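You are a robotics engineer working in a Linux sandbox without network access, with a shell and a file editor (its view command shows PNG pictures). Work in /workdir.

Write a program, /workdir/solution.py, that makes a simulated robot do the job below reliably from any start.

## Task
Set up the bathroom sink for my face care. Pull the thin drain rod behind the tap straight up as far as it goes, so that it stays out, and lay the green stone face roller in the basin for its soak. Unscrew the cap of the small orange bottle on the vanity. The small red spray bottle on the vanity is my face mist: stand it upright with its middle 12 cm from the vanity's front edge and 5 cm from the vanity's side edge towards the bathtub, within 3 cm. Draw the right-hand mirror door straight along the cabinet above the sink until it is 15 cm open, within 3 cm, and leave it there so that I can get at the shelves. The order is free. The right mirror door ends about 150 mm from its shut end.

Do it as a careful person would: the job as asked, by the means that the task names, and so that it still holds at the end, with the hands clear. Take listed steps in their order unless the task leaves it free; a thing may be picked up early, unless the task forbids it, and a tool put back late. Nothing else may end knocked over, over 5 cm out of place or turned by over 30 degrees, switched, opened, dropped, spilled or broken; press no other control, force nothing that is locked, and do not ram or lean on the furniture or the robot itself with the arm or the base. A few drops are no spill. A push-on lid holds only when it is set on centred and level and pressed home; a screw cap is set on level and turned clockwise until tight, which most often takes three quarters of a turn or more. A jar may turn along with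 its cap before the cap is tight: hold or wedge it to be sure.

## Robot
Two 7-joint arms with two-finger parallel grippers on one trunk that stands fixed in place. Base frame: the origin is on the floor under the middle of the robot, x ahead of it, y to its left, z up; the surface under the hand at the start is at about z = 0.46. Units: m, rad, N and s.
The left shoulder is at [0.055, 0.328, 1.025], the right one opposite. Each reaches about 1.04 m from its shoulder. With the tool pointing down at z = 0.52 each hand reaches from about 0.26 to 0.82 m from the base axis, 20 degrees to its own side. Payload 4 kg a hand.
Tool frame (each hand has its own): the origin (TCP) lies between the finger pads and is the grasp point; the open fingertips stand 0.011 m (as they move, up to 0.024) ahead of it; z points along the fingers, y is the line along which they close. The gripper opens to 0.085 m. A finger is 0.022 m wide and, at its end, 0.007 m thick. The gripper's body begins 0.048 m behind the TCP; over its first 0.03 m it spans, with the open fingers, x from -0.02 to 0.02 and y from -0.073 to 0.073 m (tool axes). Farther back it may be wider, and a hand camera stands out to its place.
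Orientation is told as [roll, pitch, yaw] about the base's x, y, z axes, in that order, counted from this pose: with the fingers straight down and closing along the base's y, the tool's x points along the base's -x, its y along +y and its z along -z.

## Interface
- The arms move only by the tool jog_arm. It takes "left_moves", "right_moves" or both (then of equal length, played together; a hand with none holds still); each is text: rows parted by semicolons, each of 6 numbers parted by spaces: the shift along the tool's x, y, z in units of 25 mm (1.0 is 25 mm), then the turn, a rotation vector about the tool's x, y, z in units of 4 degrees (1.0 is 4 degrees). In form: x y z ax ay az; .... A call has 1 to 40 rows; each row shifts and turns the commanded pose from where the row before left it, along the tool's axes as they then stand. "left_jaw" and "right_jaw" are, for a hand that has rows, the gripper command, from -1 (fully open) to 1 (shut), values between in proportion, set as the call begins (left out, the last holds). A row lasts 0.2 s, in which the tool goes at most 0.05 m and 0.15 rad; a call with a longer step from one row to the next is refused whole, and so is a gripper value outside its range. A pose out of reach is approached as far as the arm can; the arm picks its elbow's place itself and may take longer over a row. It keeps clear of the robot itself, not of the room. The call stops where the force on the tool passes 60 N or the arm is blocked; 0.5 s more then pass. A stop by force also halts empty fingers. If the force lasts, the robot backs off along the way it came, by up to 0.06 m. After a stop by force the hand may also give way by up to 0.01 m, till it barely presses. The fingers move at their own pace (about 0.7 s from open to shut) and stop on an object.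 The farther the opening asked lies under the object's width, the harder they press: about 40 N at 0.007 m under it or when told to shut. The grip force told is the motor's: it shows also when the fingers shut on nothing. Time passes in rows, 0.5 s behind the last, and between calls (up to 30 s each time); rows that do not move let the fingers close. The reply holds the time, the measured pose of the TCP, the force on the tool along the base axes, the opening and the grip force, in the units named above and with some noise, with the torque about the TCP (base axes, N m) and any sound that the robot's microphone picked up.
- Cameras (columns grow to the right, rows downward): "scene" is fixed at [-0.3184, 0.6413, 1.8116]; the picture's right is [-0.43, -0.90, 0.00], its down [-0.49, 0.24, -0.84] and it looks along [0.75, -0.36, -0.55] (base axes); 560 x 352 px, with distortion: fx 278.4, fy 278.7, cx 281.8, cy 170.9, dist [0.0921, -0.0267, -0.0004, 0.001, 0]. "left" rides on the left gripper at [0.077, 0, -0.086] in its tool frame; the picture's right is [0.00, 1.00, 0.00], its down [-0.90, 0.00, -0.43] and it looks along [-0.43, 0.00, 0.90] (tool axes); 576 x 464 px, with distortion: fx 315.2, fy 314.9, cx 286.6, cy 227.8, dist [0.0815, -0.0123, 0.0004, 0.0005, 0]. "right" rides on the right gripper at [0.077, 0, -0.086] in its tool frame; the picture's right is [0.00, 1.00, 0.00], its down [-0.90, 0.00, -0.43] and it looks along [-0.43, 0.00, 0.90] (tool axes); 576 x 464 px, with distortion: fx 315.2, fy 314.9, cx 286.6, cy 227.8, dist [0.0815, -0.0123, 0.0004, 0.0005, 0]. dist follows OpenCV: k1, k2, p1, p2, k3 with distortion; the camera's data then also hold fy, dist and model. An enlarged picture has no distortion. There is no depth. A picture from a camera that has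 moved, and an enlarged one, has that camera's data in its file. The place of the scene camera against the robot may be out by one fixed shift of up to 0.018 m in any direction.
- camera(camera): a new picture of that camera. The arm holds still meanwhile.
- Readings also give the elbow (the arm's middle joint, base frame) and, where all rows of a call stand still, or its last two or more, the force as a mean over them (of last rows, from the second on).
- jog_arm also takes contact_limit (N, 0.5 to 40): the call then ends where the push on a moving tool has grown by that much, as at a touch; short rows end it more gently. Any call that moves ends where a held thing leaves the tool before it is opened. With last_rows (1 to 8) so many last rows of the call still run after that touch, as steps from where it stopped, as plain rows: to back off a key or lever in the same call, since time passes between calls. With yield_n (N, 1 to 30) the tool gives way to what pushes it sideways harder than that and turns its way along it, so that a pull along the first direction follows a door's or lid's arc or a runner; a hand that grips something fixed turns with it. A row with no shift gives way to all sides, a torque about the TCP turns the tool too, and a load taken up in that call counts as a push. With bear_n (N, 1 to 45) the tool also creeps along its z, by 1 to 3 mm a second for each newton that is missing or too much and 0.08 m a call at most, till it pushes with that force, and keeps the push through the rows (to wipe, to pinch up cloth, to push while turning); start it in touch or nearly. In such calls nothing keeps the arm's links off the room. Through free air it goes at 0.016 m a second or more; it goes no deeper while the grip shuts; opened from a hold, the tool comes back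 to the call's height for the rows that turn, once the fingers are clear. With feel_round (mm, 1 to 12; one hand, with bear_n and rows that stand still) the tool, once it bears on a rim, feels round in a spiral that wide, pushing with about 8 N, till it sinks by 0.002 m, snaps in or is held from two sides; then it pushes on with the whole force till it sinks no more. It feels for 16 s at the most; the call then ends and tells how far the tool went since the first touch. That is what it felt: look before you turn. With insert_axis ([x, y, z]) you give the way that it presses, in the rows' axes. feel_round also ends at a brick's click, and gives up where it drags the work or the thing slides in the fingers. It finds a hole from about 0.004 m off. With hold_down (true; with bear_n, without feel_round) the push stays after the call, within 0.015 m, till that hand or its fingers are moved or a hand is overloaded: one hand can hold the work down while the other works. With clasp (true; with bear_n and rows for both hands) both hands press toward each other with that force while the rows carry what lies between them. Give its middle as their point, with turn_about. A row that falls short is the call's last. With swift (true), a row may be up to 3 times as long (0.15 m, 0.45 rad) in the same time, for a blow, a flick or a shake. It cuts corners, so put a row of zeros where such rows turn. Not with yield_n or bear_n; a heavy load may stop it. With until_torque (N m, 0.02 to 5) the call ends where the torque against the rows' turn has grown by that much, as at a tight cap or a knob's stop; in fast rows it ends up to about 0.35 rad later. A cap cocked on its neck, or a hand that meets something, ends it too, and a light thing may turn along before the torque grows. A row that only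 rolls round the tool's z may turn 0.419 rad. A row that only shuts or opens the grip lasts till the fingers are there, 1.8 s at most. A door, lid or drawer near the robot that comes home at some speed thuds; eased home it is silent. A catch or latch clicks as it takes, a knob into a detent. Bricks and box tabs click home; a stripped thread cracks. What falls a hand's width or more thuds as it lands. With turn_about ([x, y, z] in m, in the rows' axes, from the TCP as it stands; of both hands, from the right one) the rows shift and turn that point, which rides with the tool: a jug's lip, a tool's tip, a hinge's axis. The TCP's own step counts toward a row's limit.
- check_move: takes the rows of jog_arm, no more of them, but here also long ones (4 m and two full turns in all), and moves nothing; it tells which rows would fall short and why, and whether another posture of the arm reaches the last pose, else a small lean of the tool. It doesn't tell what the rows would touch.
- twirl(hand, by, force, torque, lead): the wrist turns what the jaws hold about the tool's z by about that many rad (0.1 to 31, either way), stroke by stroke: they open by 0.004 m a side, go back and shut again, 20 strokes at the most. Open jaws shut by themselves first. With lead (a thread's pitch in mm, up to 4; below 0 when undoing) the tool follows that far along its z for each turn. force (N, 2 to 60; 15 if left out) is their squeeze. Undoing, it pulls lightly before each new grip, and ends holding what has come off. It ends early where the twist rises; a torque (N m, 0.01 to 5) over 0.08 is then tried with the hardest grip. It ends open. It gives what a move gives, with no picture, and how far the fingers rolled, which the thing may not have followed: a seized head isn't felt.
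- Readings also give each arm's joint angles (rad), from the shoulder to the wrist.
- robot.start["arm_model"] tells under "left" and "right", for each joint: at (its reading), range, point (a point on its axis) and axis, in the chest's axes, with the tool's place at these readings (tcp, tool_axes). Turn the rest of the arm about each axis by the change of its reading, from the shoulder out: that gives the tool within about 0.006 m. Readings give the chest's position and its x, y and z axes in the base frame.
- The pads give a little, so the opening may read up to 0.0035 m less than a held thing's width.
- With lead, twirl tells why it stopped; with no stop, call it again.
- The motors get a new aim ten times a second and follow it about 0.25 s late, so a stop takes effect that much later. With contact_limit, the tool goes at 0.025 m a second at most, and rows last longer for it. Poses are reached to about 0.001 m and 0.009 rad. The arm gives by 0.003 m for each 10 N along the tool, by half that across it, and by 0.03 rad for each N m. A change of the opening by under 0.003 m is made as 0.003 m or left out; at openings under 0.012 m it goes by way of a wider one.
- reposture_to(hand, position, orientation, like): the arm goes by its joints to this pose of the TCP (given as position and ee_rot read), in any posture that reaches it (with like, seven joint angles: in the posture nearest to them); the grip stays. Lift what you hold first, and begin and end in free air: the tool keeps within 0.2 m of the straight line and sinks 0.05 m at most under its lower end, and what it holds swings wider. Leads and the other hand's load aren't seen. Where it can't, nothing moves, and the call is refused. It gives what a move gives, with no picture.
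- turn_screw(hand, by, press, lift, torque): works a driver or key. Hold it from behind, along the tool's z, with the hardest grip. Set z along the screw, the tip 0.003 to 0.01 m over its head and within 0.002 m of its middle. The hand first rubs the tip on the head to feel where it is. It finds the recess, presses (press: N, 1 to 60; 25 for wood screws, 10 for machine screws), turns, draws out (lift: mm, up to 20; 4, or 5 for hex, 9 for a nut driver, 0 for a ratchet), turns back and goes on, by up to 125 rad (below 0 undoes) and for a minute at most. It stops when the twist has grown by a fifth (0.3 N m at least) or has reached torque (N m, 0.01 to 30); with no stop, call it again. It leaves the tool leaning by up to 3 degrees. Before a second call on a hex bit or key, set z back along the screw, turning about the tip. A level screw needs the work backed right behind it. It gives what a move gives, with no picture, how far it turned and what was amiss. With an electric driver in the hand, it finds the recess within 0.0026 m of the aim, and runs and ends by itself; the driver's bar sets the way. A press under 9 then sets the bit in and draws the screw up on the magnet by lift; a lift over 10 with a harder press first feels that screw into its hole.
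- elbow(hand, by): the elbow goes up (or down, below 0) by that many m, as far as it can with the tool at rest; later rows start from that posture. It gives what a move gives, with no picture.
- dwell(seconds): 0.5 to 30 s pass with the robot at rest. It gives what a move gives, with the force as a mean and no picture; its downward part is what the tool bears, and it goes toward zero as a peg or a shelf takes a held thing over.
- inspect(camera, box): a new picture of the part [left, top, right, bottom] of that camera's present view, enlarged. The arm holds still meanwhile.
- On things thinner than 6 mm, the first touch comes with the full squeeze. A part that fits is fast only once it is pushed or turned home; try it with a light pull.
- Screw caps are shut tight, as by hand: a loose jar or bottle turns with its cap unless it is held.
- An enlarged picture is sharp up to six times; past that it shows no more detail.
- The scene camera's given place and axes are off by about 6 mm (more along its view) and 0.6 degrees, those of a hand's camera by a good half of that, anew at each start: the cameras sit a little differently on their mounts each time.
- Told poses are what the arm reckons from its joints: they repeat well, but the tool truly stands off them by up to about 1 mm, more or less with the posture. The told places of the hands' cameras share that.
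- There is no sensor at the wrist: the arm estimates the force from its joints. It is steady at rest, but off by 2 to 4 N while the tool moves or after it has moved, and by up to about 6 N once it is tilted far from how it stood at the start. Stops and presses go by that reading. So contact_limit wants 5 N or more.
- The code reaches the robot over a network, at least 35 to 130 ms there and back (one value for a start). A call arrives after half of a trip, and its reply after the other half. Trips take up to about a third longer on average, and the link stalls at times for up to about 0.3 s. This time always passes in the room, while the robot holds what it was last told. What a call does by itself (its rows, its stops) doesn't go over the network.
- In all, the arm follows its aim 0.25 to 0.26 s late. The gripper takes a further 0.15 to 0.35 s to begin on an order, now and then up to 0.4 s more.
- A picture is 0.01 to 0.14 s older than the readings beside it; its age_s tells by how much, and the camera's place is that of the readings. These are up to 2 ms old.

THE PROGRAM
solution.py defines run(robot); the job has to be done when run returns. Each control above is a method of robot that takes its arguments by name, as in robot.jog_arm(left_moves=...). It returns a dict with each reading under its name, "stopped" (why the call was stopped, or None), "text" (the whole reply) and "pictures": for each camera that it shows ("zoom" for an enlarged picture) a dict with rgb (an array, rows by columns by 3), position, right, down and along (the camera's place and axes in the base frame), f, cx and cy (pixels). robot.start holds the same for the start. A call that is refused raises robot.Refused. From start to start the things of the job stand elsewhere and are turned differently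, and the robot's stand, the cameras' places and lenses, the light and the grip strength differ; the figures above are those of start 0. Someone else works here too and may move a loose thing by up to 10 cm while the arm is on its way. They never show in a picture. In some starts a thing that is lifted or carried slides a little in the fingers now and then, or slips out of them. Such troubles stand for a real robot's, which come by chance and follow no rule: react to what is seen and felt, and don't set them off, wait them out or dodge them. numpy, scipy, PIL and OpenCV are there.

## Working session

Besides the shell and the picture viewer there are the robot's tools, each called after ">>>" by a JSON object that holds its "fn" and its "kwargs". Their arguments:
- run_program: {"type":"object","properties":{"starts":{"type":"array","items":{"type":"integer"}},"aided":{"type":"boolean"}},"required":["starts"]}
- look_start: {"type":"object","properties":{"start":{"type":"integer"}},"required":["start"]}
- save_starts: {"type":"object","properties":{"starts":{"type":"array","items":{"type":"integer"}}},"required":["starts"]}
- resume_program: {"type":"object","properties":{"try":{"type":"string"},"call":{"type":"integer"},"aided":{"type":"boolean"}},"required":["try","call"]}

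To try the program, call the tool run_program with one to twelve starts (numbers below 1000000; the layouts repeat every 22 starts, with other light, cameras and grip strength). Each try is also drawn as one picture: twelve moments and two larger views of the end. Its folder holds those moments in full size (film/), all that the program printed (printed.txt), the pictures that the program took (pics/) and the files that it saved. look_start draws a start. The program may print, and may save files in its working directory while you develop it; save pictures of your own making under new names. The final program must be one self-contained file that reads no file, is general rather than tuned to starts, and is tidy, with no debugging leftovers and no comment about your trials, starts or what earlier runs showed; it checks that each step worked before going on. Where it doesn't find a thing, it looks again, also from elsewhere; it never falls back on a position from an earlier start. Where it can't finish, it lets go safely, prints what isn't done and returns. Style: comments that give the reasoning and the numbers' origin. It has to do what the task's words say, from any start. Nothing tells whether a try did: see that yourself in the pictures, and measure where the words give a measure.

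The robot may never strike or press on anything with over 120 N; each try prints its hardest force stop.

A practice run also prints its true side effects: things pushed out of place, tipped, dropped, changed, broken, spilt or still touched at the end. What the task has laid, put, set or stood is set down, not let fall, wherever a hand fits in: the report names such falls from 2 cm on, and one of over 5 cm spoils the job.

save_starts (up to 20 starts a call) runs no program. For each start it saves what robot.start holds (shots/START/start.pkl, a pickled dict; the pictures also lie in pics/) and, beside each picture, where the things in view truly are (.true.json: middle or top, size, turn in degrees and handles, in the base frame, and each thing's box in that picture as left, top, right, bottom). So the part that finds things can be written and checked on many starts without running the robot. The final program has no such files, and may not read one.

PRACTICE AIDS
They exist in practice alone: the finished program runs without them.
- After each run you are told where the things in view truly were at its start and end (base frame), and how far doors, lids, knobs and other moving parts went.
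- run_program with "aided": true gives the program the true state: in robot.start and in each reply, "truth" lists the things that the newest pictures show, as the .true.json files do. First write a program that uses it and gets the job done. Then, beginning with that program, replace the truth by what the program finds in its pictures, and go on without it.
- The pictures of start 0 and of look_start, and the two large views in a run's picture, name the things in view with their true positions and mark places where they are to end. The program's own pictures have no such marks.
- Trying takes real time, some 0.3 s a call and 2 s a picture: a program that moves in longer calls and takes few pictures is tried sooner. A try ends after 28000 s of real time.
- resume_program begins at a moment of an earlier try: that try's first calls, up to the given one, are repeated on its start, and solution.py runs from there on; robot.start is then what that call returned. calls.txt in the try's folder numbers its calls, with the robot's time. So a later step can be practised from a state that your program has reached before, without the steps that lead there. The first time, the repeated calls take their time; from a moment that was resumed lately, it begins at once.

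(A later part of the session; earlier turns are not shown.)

```bash
cd /workdir && sed -n 1,36p runs/029_start2/printed.txt | cut -c1-200; sed -n 48,56p runs/029_start14/printed.txt | cut -c1-200;  sed -n 80,86p runs/029_start14/printed.txt | cut -c1-200; grep -n camera runs/029_start2/calls.txt | head -24 | tr '\n' ' '; ls runs/029_start2/pics | grep png | head -30 | tr '\n' ' '
```

```text
elbow right [-1.859 -0.148 -1.599  1.566 -0.148  1.569 -2.882] [0.2709]
vanity [ 0.5468  0.4303 -0.003 ] mount [-0.0012 -0.0053  0.0074 -0.0053 -0.0038  0.0015] share 0.6377269139700079 match 0.6729814
   seen mist [0.0495 0.2865 0.829 ] err mm [1.2 1.7] t 18.8
   seen gel [-0.0825 -0.2715  0.829 ] err mm [ 0.5 -0.9] t 18.8
   seen roller [-0.1644 -0.173   0.829 ] err mm [ 0.9 -3.2] t 18.8
FRAME ERR [ 0.0018 -0.0017  0.    ] -0.002988160406106062
   bar 0.372 at 2.5 rival -0.008
take knob left 0.0122 [-0.7871 -4.3024  1.6   ] [ 0.4706 -0.0025 -0.8823] [-0.8823  0.0009 -0.4706]
  (0.0023 1.8)  (0.0056 0.9)  (0.0088 1.2)  (0.0120 1.8)  (0.0150 2.6)  (0.0177 3.2)  (0.0199 3.6)  (0.0199 9.2)  (0.0200 15.1)take knob left 0.0122 [ 0.9057 -1.8973  0.3   ] [ 0.4653 -0.0015 -0.8851]
  (0.0000 5.1)  (0.0000 12.1)   bar 0.231 at 1.0 rival 0.041
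take door's handle left 0.0122 [ 1.206  -1.9964  4.    ] [ 0.9977 -0.0001 -0.0677] [-0.0677 -0.0014 -0.9977]
  door 0.000759244626429123 [ 1.206  -1.9964  4.    ] 0.0122
  door 0.1480588858125943 [-3.783  -5.7113  4.1   ] 0.0122
   bar 0.265 at -1.0 rival 0.02
   seen roller [-0.1629 -0.1714  0.829 ] err mm [ 2.4 -1.6] t 100.5
   seen roller [-0.1665 -0.1701  0.829 ] err mm [-1.2 -0.3] t 107.9
   seen roller [-0.1622 -0.1717  0.829 ] err mm [ 3.1 -1.8] t 116.5
   seen roller [-0.1628 -0.1719  0.829 ] err mm [ 2.5 -2. ] t 129.9
   seen roller [-0.1666 -0.17    0.829 ] err mm [-1.3 -0.2] t 137.7
   seen roller [-0.1618 -0.1733  0.829 ] err mm [ 3.5 -3.5] t 146.6
Trouble with the face roller: the roller isn't found twice in the same place.
   seen roller [-0.1632 -0.172   0.829 ] err mm [ 2.1 -2.1] t 161.2
   seen roller [-0.1665 -0.17    0.829 ] err mm [-1.2 -0.1] t 168.8
   seen roller [-0.1665 -0.1695  0.829 ] err mm [-1.2  0.3] t 171.6
take roller left 0.0122 [ 0.2033 -1.0994 -0.5   ] [-0.0053  0.0011 -1.    ] [ 0.1713 -0.9852 -0.002 ]
set down True [-0.0004  0.0001  0.0206] [0.0997 0.1003 0.2   ] 0.0122
in basin [-0.0188 -0.0023  0.706 ]
   seen mist [0.05   0.2845 0.829 ] err mm [ 1.6 -0.3] t 205.3
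   seen mist [0.0505 0.2845 0.829 ] err mm [ 2.1 -0.3] t 206.8
take mist bottle left 0.0334 [-1.1973 -0.9036  2.5   ] [ 0.4214  0.0014 -0.9069] [0.9069 0.0031 0.4214]
set down True [ 0.0004 -0.0003  0.0063] [ 0.0009 -0.3     1.2   ] 0.0334
   seen mist [-0.12    0.2725  0.829 ] err mm [1.6 0.2] t 221.1
work spot [-0.0825 -0.2715  0.829 ]
mount right [ 0.0061 -0.0037 -0.0235  0.0007 -0.0015  0.0355] 0.8640776699029126
   seen gel [-0.0825 -0.2705  0.829 ] err mm [0.5 0.1] t 251.3
mount right [ 0.0001 -0.0015 -0.0008  0.001  -0.0008  0.0029] 0.7419354838709677
fingers rolled: -12.566
strokes: 5 (array([-0.0011,  0.0024,  0.003 ]), array([-0.0142, -0.0228, -2.354 ])) 0.0346 [-0.213  -0.7776 -0.4   ] [-0.0721 -1.202   0.9   ]
rim 0.0095 0.0232 [-0.199  -0.1891  0.9356] [-2.4769 -1.765   7.6   ]
  pressed 0.0232 [-0.1989 -0.1894  0.9352] [-6.6514 -4.0937 45.2   ]
  turned 0.0232 [-0.1989 -0.1887  0.9355] [-3.4    -5.2288 44.1   ] [[-0.04, 0.06, 0.34], [0.11, -0.03, -0.04]] [(-36.0, 0), (-147.0, 1)]
Trouble with the orange bottle: the right hand ended 10 mm off its aim (None).
work spot [-0.1985 -0.19    0.829 ]
   seen gel [-0.1955 -0.1945  0.829 ] err mm [ 3.1 -4. ] t 461.5
   seen gel [-0.194  -0.1985  0.829 ] err mm [ 4.6 -8. ] t 464.0
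rim 0.0095 0.0228 [-0.1993 -0.1911  0.9352] [-1.0636 -2.6151  7.5   ]
  pressed 0.0228 [-0.1982 -0.191   0.9263] [-0.9227 -3.0395 23.5   ]
  turned 0.0224 [-0.1986 -0.1904  0.9257] [-0.8501 -1.4133 20.4   ] [[-0.01, 0.28, 0.0], [-0.18, -0.33, 0.19]] [(-37.0, 0), (-135.0, 0)]
Trouble with the orange bottle: the right hand ended 9 mm off its aim (None).
   REFUSED left [ 1.396  1.203  0.173  0.888 -2.046  0.59   2.086] [ 1.4104  1.1287  0.2364  0.9299 -1.9195  0.6439  2.1302]
   TRAVEL again False
   REFUSED left [ 1.396  1.203  0.173  0.888 -2.046  0.59   2.086] [ 1.4123  0.9295  0.3066  1.1342 -1.6566  0.7024  2.2455]
4:4 8.0 s camera 7:7 14.8 s camera 9:9 18.9 s camera 16:16 34.5 s camera 46:46 69.0 s camera 55:55 82.8 s camera 60:60 95.5 s camera 64:64 100.6 s camera 68:68 108.0 s camera 70:70 110.0 s camera 75:75 116.6 s camera 79:79 124.5 s camera 83:83 130.0 s camera 87:87 137.8 s camera 89:89 139.8 s camera 94:94 146.7 s camera 100:100 155.9 s camera 104:104 161.3 s camera 108:108 168.9 s camera 111:111 171.8 s camera 124:124 197.9 s camera 128:128 205.4 s camera 130:130 206.9 s camera 139:139 221.3 s camera 000_left.png 000_right.png 000_scene.png 005_left.png 009_left.png 012_left.png 022_left.png 057_left.png 068_left.png 075_left.png 080_left.png 085_left.png 087_left.png 093_left.png 098_left.png 103_left.png 108_left.png 110_left.png 116_left.png 123_left.png 127_left.png 132_left.png 136_left.png 151_left.png 156_left.png 158_left.png 168_left.png 174_left.png 182_right.png 184_right.png 
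```

```bash
cd /workdir && wc -l src/*.py
```

```text
   89 src/a_head.py
  106 src/b_geo.py
  366 src/c_see.py
  321 src/d_plan.py
  179 src/e_move.py
  638 src/f_job.py
   27 src/g_run.py
   11 src/y_debug.py
 1737 total
```

```bash
cd /workdir && cat src/a_head.py src/b_geo.py
```

```text
"""Set up a bathroom sink for face care with a two-armed robot.

The program finds the vanity in the pictures and then works in its frame: the
origin is on the floor under the drain, x points at the wall, y at the bathtub,
z up.  Sizes and places of the fixtures in that frame were measured from
pictures; the loose things are looked for anew before each grasp.  Each step is
planned on a sphere model of the arms against a box-and-cylinder model of the
room, and is checked by grip width, force or a picture before the next begins.
Units are m, rad and N unless a name or comment says degrees.
"""
from collections import namedtuple
from itertools import cycle, islice, product

import cv2
import numpy as np
from scipy.ndimage import map_coordinates
from scipy.optimize import least_squares
from scipy.spatial.transform import Rotation

HANDS = ("left", "right")
SIDEWAYS, UP = np.array([0.0, 1.0, 0.0]), np.array([0.0, 0.0, 1.0])

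# --- The fixtures, in the vanity's frame ---
TOP = 0.829                                     # height of the vanity's top
FRONT, BACK, RACK_SIDE, TUB_SIDE = -0.24, 0.248, -0.315, 0.323      # its edges
BASIN_MIDDLE, BASIN_HALF = np.array([-0.033, 0.0]), np.array([0.133, 0.2])
BASIN_FLOOR = 0.706
KNOB = np.array([0.201, 0.013, 0.885])          # the drain rod's knob, pushed in
KNOB_WIDTH, ROD_WIDTH, ROD_TRAVEL = 0.011, 0.0025, 0.02
HANDLE = np.array([0.155, 0.063, 1.447])        # the right door's handle, door shut
HANDLE_WIDTH, HANDLE_DEPTH = 0.012, 0.014
MIRROR = HANDLE[0] + HANDLE_DEPTH / 2

# --- The loose things ---
# Outlines of round things: (radius, height over the foot).  The two small
# bottles have the same body.
BOTTLE_RADIUS = 0.017
BOTTLE_BODY = [(0.015, 0.0), (BOTTLE_RADIUS, 0.003), (BOTTLE_RADIUS, 0.057), (0.0145, 0.065)]
BOTTLE_SHOULDER = BOTTLE_BODY[-2:] + [(0.009, 0.069)]
BOTTLE_NECK = [(0.007, 0.069), (0.007, 0.081)]
CAP_RADIUS, CAP_FOOT, CAP_HEIGHT = 0.0115, 0.071, 0.015
CAP = [(CAP_RADIUS, CAP_FOOT), (CAP_RADIUS, CAP_FOOT + CAP_HEIGHT)]
SPRAY_HEAD = [(0.009, 0.069), (0.009, 0.081), (0.007, 0.098)]
ROLLER_LENGTH, ROLLER_THICKNESS = 0.134, 0.012      # the thickness is its handle's

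# What the arms keep clear of.  Boxes: x from, to, y from, to, z from, to.
ROOM_BOXES = {
    "vanity doors": (-0.28, 0.3, -0.3, 0.3, 0.0, 0.69),
    "splash back": (BACK, 0.4, RACK_SIDE, TUB_SIDE, 0.0, 0.925),
    "wall": (0.268, 1.0, -2.0, 2.0, 0.0, 3.0),
    "cabinet": (MIRROR, 0.4, -0.215, 0.425, 1.305, 3.0),
    "cabinet sill": (0.14, 0.4, -0.215, 0.425, 1.305, 1.34),
    "handle": (0.148, 0.17, 0.055, 0.35, 1.415, 1.48),      # all along its way
    "tap plate": (0.14, 0.195, -0.07, 0.095, 0.8, 0.85),
    "spout": (0.033, 0.145, -0.001, 0.027, 0.86, 0.905),
    "spout foot": (0.14, 0.18, -0.003, 0.029, 0.8, 0.88),
    "cold lever": (0.16, 0.18, -0.112, -0.04, 0.88, 0.922),
    "hot lever": (0.16, 0.18, 0.066, 0.142, 0.88, 0.922),
    "tubes": (0.17, 0.25, 0.15, 0.27, 0.8, 1.01),
    "sprayer head": (0.1, 0.2, -0.27, -0.205, 0.93, 1.03),
    "plugs and leads": (0.2, 0.3, -0.4, -0.13, 0.85, 1.2),
    "rack": (0.01, 0.4, -1.2, -0.39, 0.0, 1.7),
    "curling iron": (-0.06, 0.3, -0.41, -0.325, 0.0, 0.872),
    "curtain, low": (-0.17, 0.4, 0.365, 0.75, 0.0, 1.0),
    "curtain, middle": (-0.13, 0.4, 0.39, 0.75, 1.0, 1.4),
    "curtain, high": (-0.1, 0.4, 0.42, 0.75, 1.4, 3.0),
    "tub and toilet": (-2.0, 1.0, -2.0, 2.0, 0.0, 0.6),
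    "curtain rail": (-2.0, 1.0, -2.0, 2.0, 1.85, 3.0),
    "rear wall": (-2.0, -1.2, -2.0, 2.0, 0.0, 3.0),
    "towels": (-2.0, -1.11, -0.75, 0.42, 0.0, 1.11),
    "wall shelf": (-2.0, -1.03, -0.93, 0.55, 1.51, 3.0),
    "tub shelf": (-2.0, -1.11, 0.63, 1.05, 1.33, 1.5),
    "far wall": (-2.0, 1.0, -2.0, -1.25, 0.0, 3.0),
}
# Upright cylinders: x, y, radius, z from, to.
ROOM_CYLINDERS = {
    "cold valve": (0.168, -0.04, 0.023, 0.8, 0.897),
    "hot valve": (0.168, 0.066, 0.023, 0.8, 0.897),
    "soap": (0.1, 0.228, 0.039, 0.8, 0.955),
    "soap neck": (0.1, 0.228, 0.016, 0.8, 1.01),
    "soap nozzle": (0.088, 0.214, 0.028, 0.98, 1.01),
    "lotion": (0.159, 0.285, 0.035, 0.8, 1.062),
    "beard wash": (0.192, -0.158, 0.03, 0.8, 1.01),
    "sprayer": (0.155, -0.238, 0.042, 0.8, 0.95),
}
# The robot's own beam, mast and head, in the base frame.
BODY_BOXES = np.array([(-0.09, 0.19, -0.46, 0.46, 0.0, 0.745),
                       (-0.075, -0.005, -0.035, 0.035, 0.0, 1.55),
                       (-0.11, 0.11, -0.1, 0.1, 1.48, 1.64)])


# -------------------------------------------------------------- geometry ----

def about_z(angle):
    return Rotation.from_rotvec(angle * UP).as_matrix()


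def pose(place, axes):
    """A 4 x 4 pose from a place and the axes as columns."""
    matrix = np.eye(4)
    matrix[:3, :3], matrix[:3, 3] = axes, place
    return matrix


def level_pose(x, y, turn):
    return pose([x, y, 0.0], about_z(turn))


def moved(frame, points):
    return np.asarray(points, float) @ frame[:3, :3].T + frame[:3, 3]


def shifted(tool, shift):
    result = np.array(tool)
    result[..., :3, 3] += shift
    return result


def backed(tool, distance):
    """The pose drawn back along the fingers."""
    return shifted(tool, -distance * tool[:3, 2])


def swung(tool, point, angle):
    """The pose turned about the vertical through a point."""
    turn = about_z(angle)
    return pose(point + turn @ (tool[:3, 3] - point), turn @ tool[:3, :3])


def aimed(heading, dip, camera_up=True):
    """Tool axes with the fingers pointing along a heading and dip degrees down.

    The fingers close level; the camera (tool x) lies above or below them.
    """
    heading, dip = np.radians([heading, dip])
    ahead = np.array([np.cos(heading), np.sin(heading), 0.0])
    z = ahead * np.cos(dip) - UP * np.sin(dip)
    x = (ahead * np.sin(dip) + UP * np.cos(dip)) * (1 if camera_up else -1)
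    return np.column_stack([x, np.cross(z, x), z])


def gap_between(start, end):
    """The shift and the rotation vector, in the outer frame, from poses to poses."""
    turn = Rotation.from_matrix(end[..., :3, :3] @ np.swapaxes(start[..., :3, :3], -1, -2))
    return end[..., :3, 3] - start[..., :3, 3], turn.as_rotvec()


def straight_way(start, end, step, turn_step):
    """Evenly spaced poses from just after start to end."""
    shift, turn = gap_between(start, end)
    count = max(1, int(np.ceil(max(np.linalg.norm(shift, axis=-1).max() / step,
                                   np.linalg.norm(turn, axis=-1).max() / turn_step) - 1e-6)))
    way = []
    for share in np.arange(1, count + 1) / count:
        between = shifted(start, share * shift)
        between[..., :3, :3] = Rotation.from_rotvec(share * turn).as_matrix() @ start[..., :3, :3]
        way.append(between)
    return way


def box_distances(points, boxes):
    """Signed distances (..., boxes) of points from boxes."""
    return _solid_distance([np.maximum(boxes[:, 2 * k] - points[..., k, None],
                                       points[..., k, None] - boxes[:, 2 * k + 1])
                            for k in range(3)])


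def cylinder_distances(points, cylinders):
    x, y, radius, foot, top = cylinders.T
    return _solid_distance([np.hypot(points[..., 0, None] - x, points[..., 1, None] - y) - radius,
                            np.maximum(foot - points[..., 2, None], points[..., 2, None] - top)])


def _solid_distance(beyond):
    outside = np.sqrt(sum(np.maximum(part, 0) ** 2 for part in beyond))
    return outside + np.minimum(np.maximum.reduce(beyond), 0)


def basin_radius(points):
    """0 at the basin's middle, 1 on its rim."""
    return np.linalg.norm((np.asarray(points)[..., :2] - BASIN_MIDDLE) / BASIN_HALF, axis=-1)


def surface_height(points):
    """The height of the top, or of the basin's wall where that is least steep (at the front)."""
    return np.minimum(BASIN_FLOOR + (TOP - BASIN_FLOOR) * basin_radius(points) ** 2.5, TOP)


def vanity_distance(points):
    """Distance from the vanity: a block with half an ellipsoid taken out of it."""
    block = box_distances(points, np.array([(FRONT, 0.4, RACK_SIDE, TUB_SIDE, 0.0, TOP)]))[..., 0]
    depth = TOP - BASIN_FLOOR
    below = np.maximum(TOP - points[..., 2], 0) / depth
    hollow = (1 - np.hypot(basin_radius(points), below)) * depth
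    return np.where(hollow > 0, np.hypot(hollow, np.maximum(block, 0)), np.maximum(block, hollow))
```

```bash
cd /workdir && cat src/c_see.py
```

```text
# ---------------------------------------------------------------- seeing ----

class View:
    """A picture with its lens and the camera's place in the base frame."""

    def __init__(self, picture):
        self.focal = np.array([picture["f"], picture.get("fy", picture["f"])])
        self.centre = np.array([picture["cx"], picture["cy"]])
        self.dist = np.zeros(5) if picture.get("dist") is None else np.array(picture["dist"])
        rgb = np.asarray(picture["rgb"], np.float32) / 255
        self.rgb = cv2.GaussianBlur(rgb, (0, 0), 0.7)       # against the grain
        self.grey = self.rgb.mean(axis=2)
        self.place = np.asarray(picture["position"], float)
        self.axes = np.column_stack([picture[k] for k in ("right", "down", "along")])
        self.mount = np.zeros(6)    # the camera's shift and turn on its mount
        self.frame = np.eye(4)      # the frame in which points are given

    def pixels(self, points, frame=None, mount=None):
        """Where points show; those behind the camera go far outside the picture."""
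        frame = self.frame if frame is None else frame
        mount = self.mount if mount is None else mount
        seen = (moved(frame, points) - self.place) @ self.axes - mount[:3]
        seen = seen @ Rotation.from_rotvec(mount[3:]).as_matrix()
        flat = np.clip(seen[..., :2] / np.maximum(seen[..., 2:], 1e-6), -30, 30)
        k1, k2, p1, p2, k3 = self.dist
        # The lens's polynomial holds only as far as the picture's corners.
        square = np.minimum((flat ** 2).sum(axis=-1, keepdims=True), 1.5)
        scale = 1 + square * (k1 + square * (k2 + square * k3)) + 2 * flat @ [[p2], [p1]]
        return (flat * scale + square * [p2, p1]) * self.focal + self.centre

    def looks_down_on(self, points):
        """Which points of the top are seen so near and steep that a pixel spans under 0.003."""
        offset = moved(np.linalg.inv(self.frame), self.place) - points
        return (offset ** 2).sum(axis=-1) < 0.003 * self.focal[0] * offset[..., 2]

    def from_above(self, field, xs, ys, height):
        """A field of the picture laid out on a level grid; NaN where not in view."""
        grid = np.stack(np.meshgrid(xs, ys, [height], indexing="ij"), axis=-1)[:, :, 0]
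        spots = self.pixels(grid).astype(np.float32)
        return cv2.remap(field.astype(np.float32), spots, None, cv2.INTER_LINEAR,
                         borderValue=np.nan)


def ramp(value, low, high):
    """0 at low, 1 at high, straight between them."""
    return np.clip((value - low) / (high - low), 0, 1)


def sample(field, spots):
    return map_coordinates(field, [spots[..., 1], spots[..., 0]], order=1, cval=np.nan)


def trace_edges(field, corners, sides, reach):
    """Find the field's steepest fall within reach pixels of an outline.

    sides lists pairs of corners, with the inside on the right of each as the
    picture shows it; None takes the corners' convex hull.  Returns for each
    point found its two corners, its share between them, the outward normal
    and the place; and the number of points that were in view.
    """
    if sides is None:
        hull = cv2.convexHull(corners.astype(np.float32), returnPoints=False).ravel()
        sides = np.column_stack([hull, np.roll(hull, -1)])
    first, second = np.asarray(sides).T
    along = corners[second] - corners[first]
    length = np.maximum(np.linalg.norm(along, axis=1), 1e-6)
    ends = np.cumsum(length)
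    marks = np.arange(0.5, ends[-1], max(1.5, ends[-1] / 400))
    k = np.searchsorted(ends, marks)
    share = (1 - (ends[k] - marks) / length[k])[:, None]
    normal = along[k][:, ::-1] * [1, -1] / length[k, None]
    base = corners[first[k]] + share * along[k]
    steps = np.arange(-reach - 1.5, reach + 1.6, 0.5)
    profile = sample(field, base[:, None] + steps[:, None] * normal[:, None])
    in_view = np.isfinite(profile).all(axis=1)
    fall = np.nan_to_num(profile[:, :-4] - profile[:, 4:])      # over two pixels
    peak = fall[:, 1:-1].argmax(axis=1) + 1
    before, at, after = (fall[np.arange(len(k)), peak + d] for d in (-1, 0, 1))
    between = np.clip((after - before) / np.maximum(2 * (2 * at - before - after), 1e-6), -1, 1)
    place = base + (steps[peak + 2] + 0.5 * between)[:, None] * normal
    good = in_view & (at > 0.1)     # the grain's falls stay under 0.05
    return (first[k][good], second[k][good], share[good], normal[good], place[good]), in_view.sum()


def fit_outlines(outlines, guess, spread, reaches=(8, 4, 2.5)):
    """Fit parameters so that a model's outlines lie on the pictures' edges.

    outlines(parameters) lists (field, corners, sides) as trace_edges takes them;
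    spread is how far each parameter may be from the guess.  Returns the
    parameters and the part of the visible outline that lies on an edge.
    """
    guess, spread = np.asarray(guess, float), np.asarray(spread, float)
    change = np.zeros(len(guess))
    for reach in reaches:
        traced = [trace_edges(*outline, reach) for outline in outlines(guess + change * spread)]

        def misses(trial):
            rows = [((place - px[i] * (1 - t) - px[j] * t) * normal).sum(axis=1)
                    for ((i, j, t, normal, place), _), (_, px, _)
                    in zip(traced, outlines(guess + trial * spread))]
            return np.concatenate(rows + [trial])

        change = least_squares(misses, change, loss="cauchy", f_scale=max(1.0, reach / 4)).x
    on_edge = (np.abs(misses(change)[:-len(guess)]) < 1.5).sum()
    return guess + change * spread, on_edge / max(sum(count for _, count in traced), 30)


def find_vanity(views):
    """The vanity's frame to a few cm, and how well it matches (0 to 1).

    Its top is a bright, warm rectangle with darker things beyond its front and
    side edges.  That pattern is tried at every place and turn on a 1 cm grid.
    """
    cell = 0.01
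    xs, ys = np.arange(-0.5, 1.7, cell), np.arange(-1.5, 1.5, cell)
    maps = []
    for view in views:
        red, green, blue = view.rgb.transpose(2, 0, 1)
        warmth = (red - blue) / (red + blue + 0.05)
        bright = view.grey / max(np.percentile(view.grey, 97), 0.3)
        cream = ramp(bright, 0.5, 0.8) * ramp(warmth, 0.0, 0.04) * ramp(warmth, 0.45, 0.3)
        maps.append(np.nan_to_num(view.from_above(cream, xs, ys, TOP)))
    cream = np.max(maps, axis=0)    # what one camera has hidden, another may see
    near = np.stack(np.meshgrid(*2 * [np.arange(-50, 51) * cell], indexing="ij"), axis=-1)
    best = (-1.0, None)
    for turn in np.radians(np.arange(-180, 180, 3)):
        axes = about_z(turn)[:2, :2]
        x, y = np.moveaxis(near @ axes, -1, 0)
        beyond = np.maximum.reduce([FRONT - x, RACK_SIDE - y, y - TUB_SIDE])
        free = x < 0.08     # bottles and the tap stand farther back
        inside = (free & (beyond < 0)) * (1.0 + 2.0 * (beyond > -0.06))
        outside = free & (beyond > 0) & (beyond < 0.07)
        score = cv2.filter2D(cream, -1, inside / inside.sum() - outside / outside.sum(),
                             borderType=cv2.BORDER_CONSTANT)
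        robot_x = -(xs[:, None] * axes[0, 0] + ys[None, :] * axes[1, 0])
        score[robot_x > FRONT - 0.1] = -1       # the robot stands before the front edge
        i, j = np.unravel_index(score.argmax(), score.shape)
        if score[i, j] > best[0]:
            best = (score[i, j], np.array([xs[i], ys[j], turn]))
    return best[1], best[0]


def finger_outlines(view, tool, width, mount):
    """The outlines of the two finger pads, which are dark before a bright ground.

    tool is the hand's pose in the base frame.  A pad is 0.022 wide and 0.007
    thick; the sides stop 0.002 short of its rounded corners.
    """
    tip, face = tip_lead(width), width / 2
    corners = np.array([(0.0107, face + 0.006, tip - 0.0003), (0.0107, face + 0.001, tip - 0.0003),
                        (0.009, face, tip), (-0.009, face, tip),
                        (-0.011, face, tip - 0.003), (-0.011, face, tip - 0.025)])
    sides = np.array([(0, 1), (2, 3), (4, 5)])
    return [(-view.grey, view.pixels(corners * [1, sign, 1], tool, mount), sides[:, ::-sign])
            for sign in (-1, 1)]


def top_outline(view, frame, mount):
    """The side and front edges of the vanity's top, as far as no bottles hide them."""
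    corners = np.array([(0.08, RACK_SIDE, TOP), (FRONT, RACK_SIDE, TOP),
                        (FRONT, TUB_SIDE, TOP), (0.0, TUB_SIDE, TOP)])
    # In short pieces, since the lens bends straight edges.
    points = np.vstack([np.linspace(a, b, 16, endpoint=False) for a, b in zip(corners, corners[1:])])
    return view.grey, view.pixels(points, frame, mount), [(k, k + 1) for k in range(47)]


# A hand camera sits off its told place by some 3 mm and 0.35 degrees in all.
MOUNT_SPREAD = np.array(3 * [0.003] + 3 * [0.004])


def fit_mount(view, tool, width):
    """A hand camera's shift on its mount, from where the fingers show."""
    return fit_outlines(lambda mount: finger_outlines(view, tool, width, mount),
                        np.zeros(6), MOUNT_SPREAD, reaches=(20, 8, 3))


def fit_vanity(shots, place, mount):
    """The vanity's place and the camera's mount together, from views of one hand.

    shots lists (view, tool, width).  Views from two sides tell the camera's turn
    on its mount from the vanity's place; the fingers tell its shift.
    """
    place, _ = fit_outlines(
        lambda p: [top_outline(view, level_pose(*p), mount) for view, _, _ in shots],
        place, (0.03, 0.03, 0.1), reaches=(35, 15, 6))

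    def outlines(p):
        return [outline for view, tool, width in shots for outline in
                [top_outline(view, level_pose(*p[:3]), p[3:])]
                + finger_outlines(view, tool, width, p[3:])]

    both, share = fit_outlines(outlines, np.r_[place, mount], np.r_[0.01, 0.01, 0.02, MOUNT_SPREAD],
                               reaches=(5, 3))
    return both[:3], both[3:], share


def colour_field(view, colour):
    """How much each pixel has a thing's colour (0 to 1), whatever the light."""
    hue, saturation, value = cv2.cvtColor(view.rgb, cv2.COLOR_RGB2HSV).transpose(2, 0, 1)
    middle, half, pale, full = COLOURS[colour]
    off = np.abs((hue - middle + 180) % 360 - 180)
    return ramp(off, 1.5 * half, half) * ramp(saturation, pale, full) * ramp(value, 0.06, 0.14)


# Hue and its half width in degrees; the saturation from which it counts, and fully.
COLOURS = {"orange": (20, 6, 0.4, 0.65), "red": (2, 11, 0.3, 0.55), "green": (135, 40, 0.06, 0.18)}


def round_points(foot, outline):
    """Points on the rings of an upright round thing."""
    angles = np.linspace(0, 2 * np.pi, 24, endpoint=False)
    ring = np.column_stack([np.cos(angles), np.sin(angles), 0 * angles])
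    return np.concatenate([foot + radius * ring + height * UP for radius, height in outline])


def top_grid(cell):
    """A grid over the vanity's top: its x values, y values and points."""
    xs = np.arange(FRONT - 0.03, BACK, cell)
    ys = np.arange(RACK_SIDE - 0.03, TUB_SIDE + 0.03, cell)
    return xs, ys, np.stack(np.meshgrid(xs, ys, [TOP], indexing="ij"), axis=-1)[:, :, 0]


def edge_room(points):
    """How far points lie inside the top's front and side edges."""
    x, y = np.asarray(points)[..., 0], np.asarray(points)[..., 1]
    return np.minimum.reduce([x - FRONT, y - RACK_SIDE, TUB_SIDE - y])


def may_lie_at(points, around, size):
    """Which points of the top a loose thing may cover, whose ends lie size from its middle.

    They are free of the fixtures and the standing clutter and, if the thing was last
    seen around a point, not much farther from it than the 0.1 m that someone may move it.
    """
    result = edge_room(points) > -size / 3
    if around is not None:
        result &= np.linalg.norm((points - around)[..., :2], axis=-1) < 0.13 + size
    above = points[result] + 0.01 * UP
    result[result] = (0.005 if size else 0.012) < np.minimum(
        box_distances(above, np.array(list(ROOM_BOXES.values()))).min(axis=-1),
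        cylinder_distances(above, np.array(list(ROOM_CYLINDERS.values()))).min(axis=-1))
    return result


def bottle_candidates(views, fields, around):
    """Up to three places on the top that have the colour at a bottle's upper part and none beside it."""
    grid = top_grid(0.004)[2]
    grid = grid[may_lie_at(grid, around, 0.0) & (basin_radius(grid) > 0.9)]
    scores = []
    for view, field in zip(views, fields):
        towards = (moved(np.linalg.inv(view.frame), view.place) - grid) * [1, 1, 0]
        towards /= np.maximum(np.linalg.norm(towards, axis=-1, keepdims=True), 1e-6)

        def mean(radius, angles, heights):
            """The field's mean on rings round the axis; angle 0 faces the camera."""
            return np.mean([sample(field, view.pixels(
                grid + radius * towards @ about_z(np.radians(angle)) + height * UP))
                for angle in angles for height in heights], axis=0)

        scores.append(view.looks_down_on(grid) * np.nan_to_num(
            mean(0.014, (-80, -40, 0, 40, 80), (0.035, 0.055, 0.062)) - mean(0.004, (-90, 90), (0.085,)) / 2
            - mean(0.024, (-90, 90, -135, 135, 180), (0.062,))))
    score, places = np.max(scores, axis=0), []
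    while len(places) < 3 and score.max(initial=0) > 0.25:
        places.append(grid[score.argmax()])
        score[np.linalg.norm(grid - places[-1], axis=1) < 0.025] = 0
    return places


def bottle_parts(view, field, foot, head):
    """The field's values on a rim round a bottle's shoulder, on its body, its shoulder and its head."""
    rim = [(radius + 0.005, height) for radius, height in BOTTLE_SHOULDER]
    hulls = [cv2.convexHull(np.float32(view.pixels(round_points(foot, part))))
             for part in (rim, BOTTLE_BODY, BOTTLE_SHOULDER, head)]
    low, high = (np.clip(end(np.vstack(hulls), axis=(0, 1)).astype(int) + spare, 0, field.shape[::-1])
                 for end, spare in ((np.min, 0), (np.max, 2)))
    field = field[low[1]:high[1], low[0]:high[0]]
    parts = np.zeros(field.shape, np.uint8)
    for number, hull in enumerate(hulls if field.size else [], 1):     # each hides those before it
        cv2.fillConvexPoly(parts, np.int32(16 * (hull - low)), number, shift=4)
    return [field[parts == number] for number in range(1, 5)]


def find_bottle(views, colour, head, around=None):
    """The pose at the foot of the small upright bottle of that colour, or None.

    The bottle's shoulder always shows in full colour, while labels and gleams make
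    the body pale in places.  So its outline is shifted till it takes in the most
    colour, with pale pixels counting against it on the shoulder alone.
    """
    fields, found = [colour_field(view, colour) for view in views], []

    def gain(foot):
        parts = [bottle_parts(view, field, foot, head) for view, field in zip(views, fields)]
        return sum(0.5 * (body - 0.15).sum() + (shoulder - 0.5).sum() for _, body, shoulder, _ in parts)

    steps = np.array(list(product((0, -1, 1), (0, -1, 1), (0,))))
    for foot in bottle_candidates(views, fields, around):
        for size in 2 * [0.004] + 2 * [0.002] + [0.001, 0.001, 0.0005]:
            foot = max(foot + size * steps, key=gain)
        if not may_lie_at(foot[None], None, 0.0)[0]:
            continue
        for view, field in zip(views, fields):
            rim, body, shoulder, top = (part.mean() if len(part) > 10 else np.nan
                                        for part in bottle_parts(view, field, foot, head))
            if DEBUG > 1: print('   bottle', colour, foot.round(3), np.round([rim, body, shoulder, top], 2))
            found.append((shoulder - rim - (top if head is not BOTTLE_NECK else 0), foot))
    match, foot = max((entry for entry in found if entry[0] > 0.5), key=lambda entry: entry[0], default=(0, None))
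    if DEBUG: find_bottle.match = match
    return pose(foot, np.eye(3)) if match else None


def find_roller(views, height=TOP, around=None):
    """The pose under the roller's middle, with x towards its head, or None.

    It shows as a green bar with a gap, the brass yoke, behind its wider end.
    height is that of the surface on which it is thought to lie.
    """
    cell = 0.0015
    xs, ys, grid = top_grid(cell)
    allowed = may_lie_at(grid, around, ROLLER_LENGTH / 2)
    found = []
    for view in views:
        field = colour_field(view, "green") * ramp(view.rgb[..., 1], 0.2, 0.3)
        green = allowed & (view.from_above(field, xs, ys, height + 0.007) > 0.5)
        green = cv2.morphologyEx(green.astype(np.uint8), cv2.MORPH_OPEN, np.ones((3, 3), np.uint8))
        count, labels = cv2.connectedComponents(cv2.dilate(green, np.ones((21, 21), np.uint8)))
        for label in range(1, count):
            points = grid[(labels == label) & (green > 0)][:, :2]
            if len(points) * cell ** 2 < 0.0006:     # half of what the stone covers
                continue
            middle = points.mean(axis=0)
            axes = np.linalg.svd(points - middle, full_matrices=False)[2]
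            along, across = ((points - middle) @ axes.T).T
            low, high = along.min(), along.max()
            head_ahead = np.ptp(across[along > high - 0.02]) > np.ptp(across[along < low + 0.02])
            misfit = abs(high - low - ROLLER_LENGTH)
            if DEBUG > 1: print('   roller', round(high - low, 3), round(np.ptp(across), 3), round(len(points) * cell ** 2, 5))
            if misfit < 0.02 and np.ptp(across) < 0.045:
                turn = np.arctan2(axes[0, 1], axes[0, 0]) + (0 if head_ahead else np.pi)
                found.append((misfit, pose(np.r_[middle + (low + high) / 2 * axes[0], height],
                                           about_z(turn))))
    return min(found, key=lambda entry: entry[0])[1] if found else None


def find_upright_bar(view, near, size, sign, reach):
    """The y of an upright bar, or None.

    It is looked for within reach on either side of near, as a strip of that size
    (width, height) that is brighter (sign 1) or darker (-1) than both its sides.
    """
    width, height = size
    ys, zs = np.arange(-reach, reach, 0.0005), np.linspace(-height / 2, height / 2, 20)
    grid = near + np.stack(np.meshgrid([0.0], ys, zs, indexing="ij"), axis=-1)[0]

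    def light(offsets):
        return sign * np.log(0.05 + np.mean(
            [sample(view.grey, view.pixels(grid + [0.0, offset, 0.0])) for offset in offsets], axis=0))

    inner, outer = np.linspace(0, 0.35 * width, 4), width / 2 + np.linspace(0.0007, 0.003, 4)
    contrast = np.minimum(*(light(side * inner) - light(side * outer) for side in (-1, 1)))
    score = np.nan_to_num(contrast).clip(-0.4, 0.4).mean(axis=1)
    if DEBUG: print('   bar', round(score.max(), 3), 'at', round(ys[score.argmax()] * 1000, 1), 'rival', round(score[np.abs(ys - ys[score.argmax()]) > 0.006].max(), 3))
    return near[1] + ys[score.argmax()] if score.max() > 0.06 else None
```

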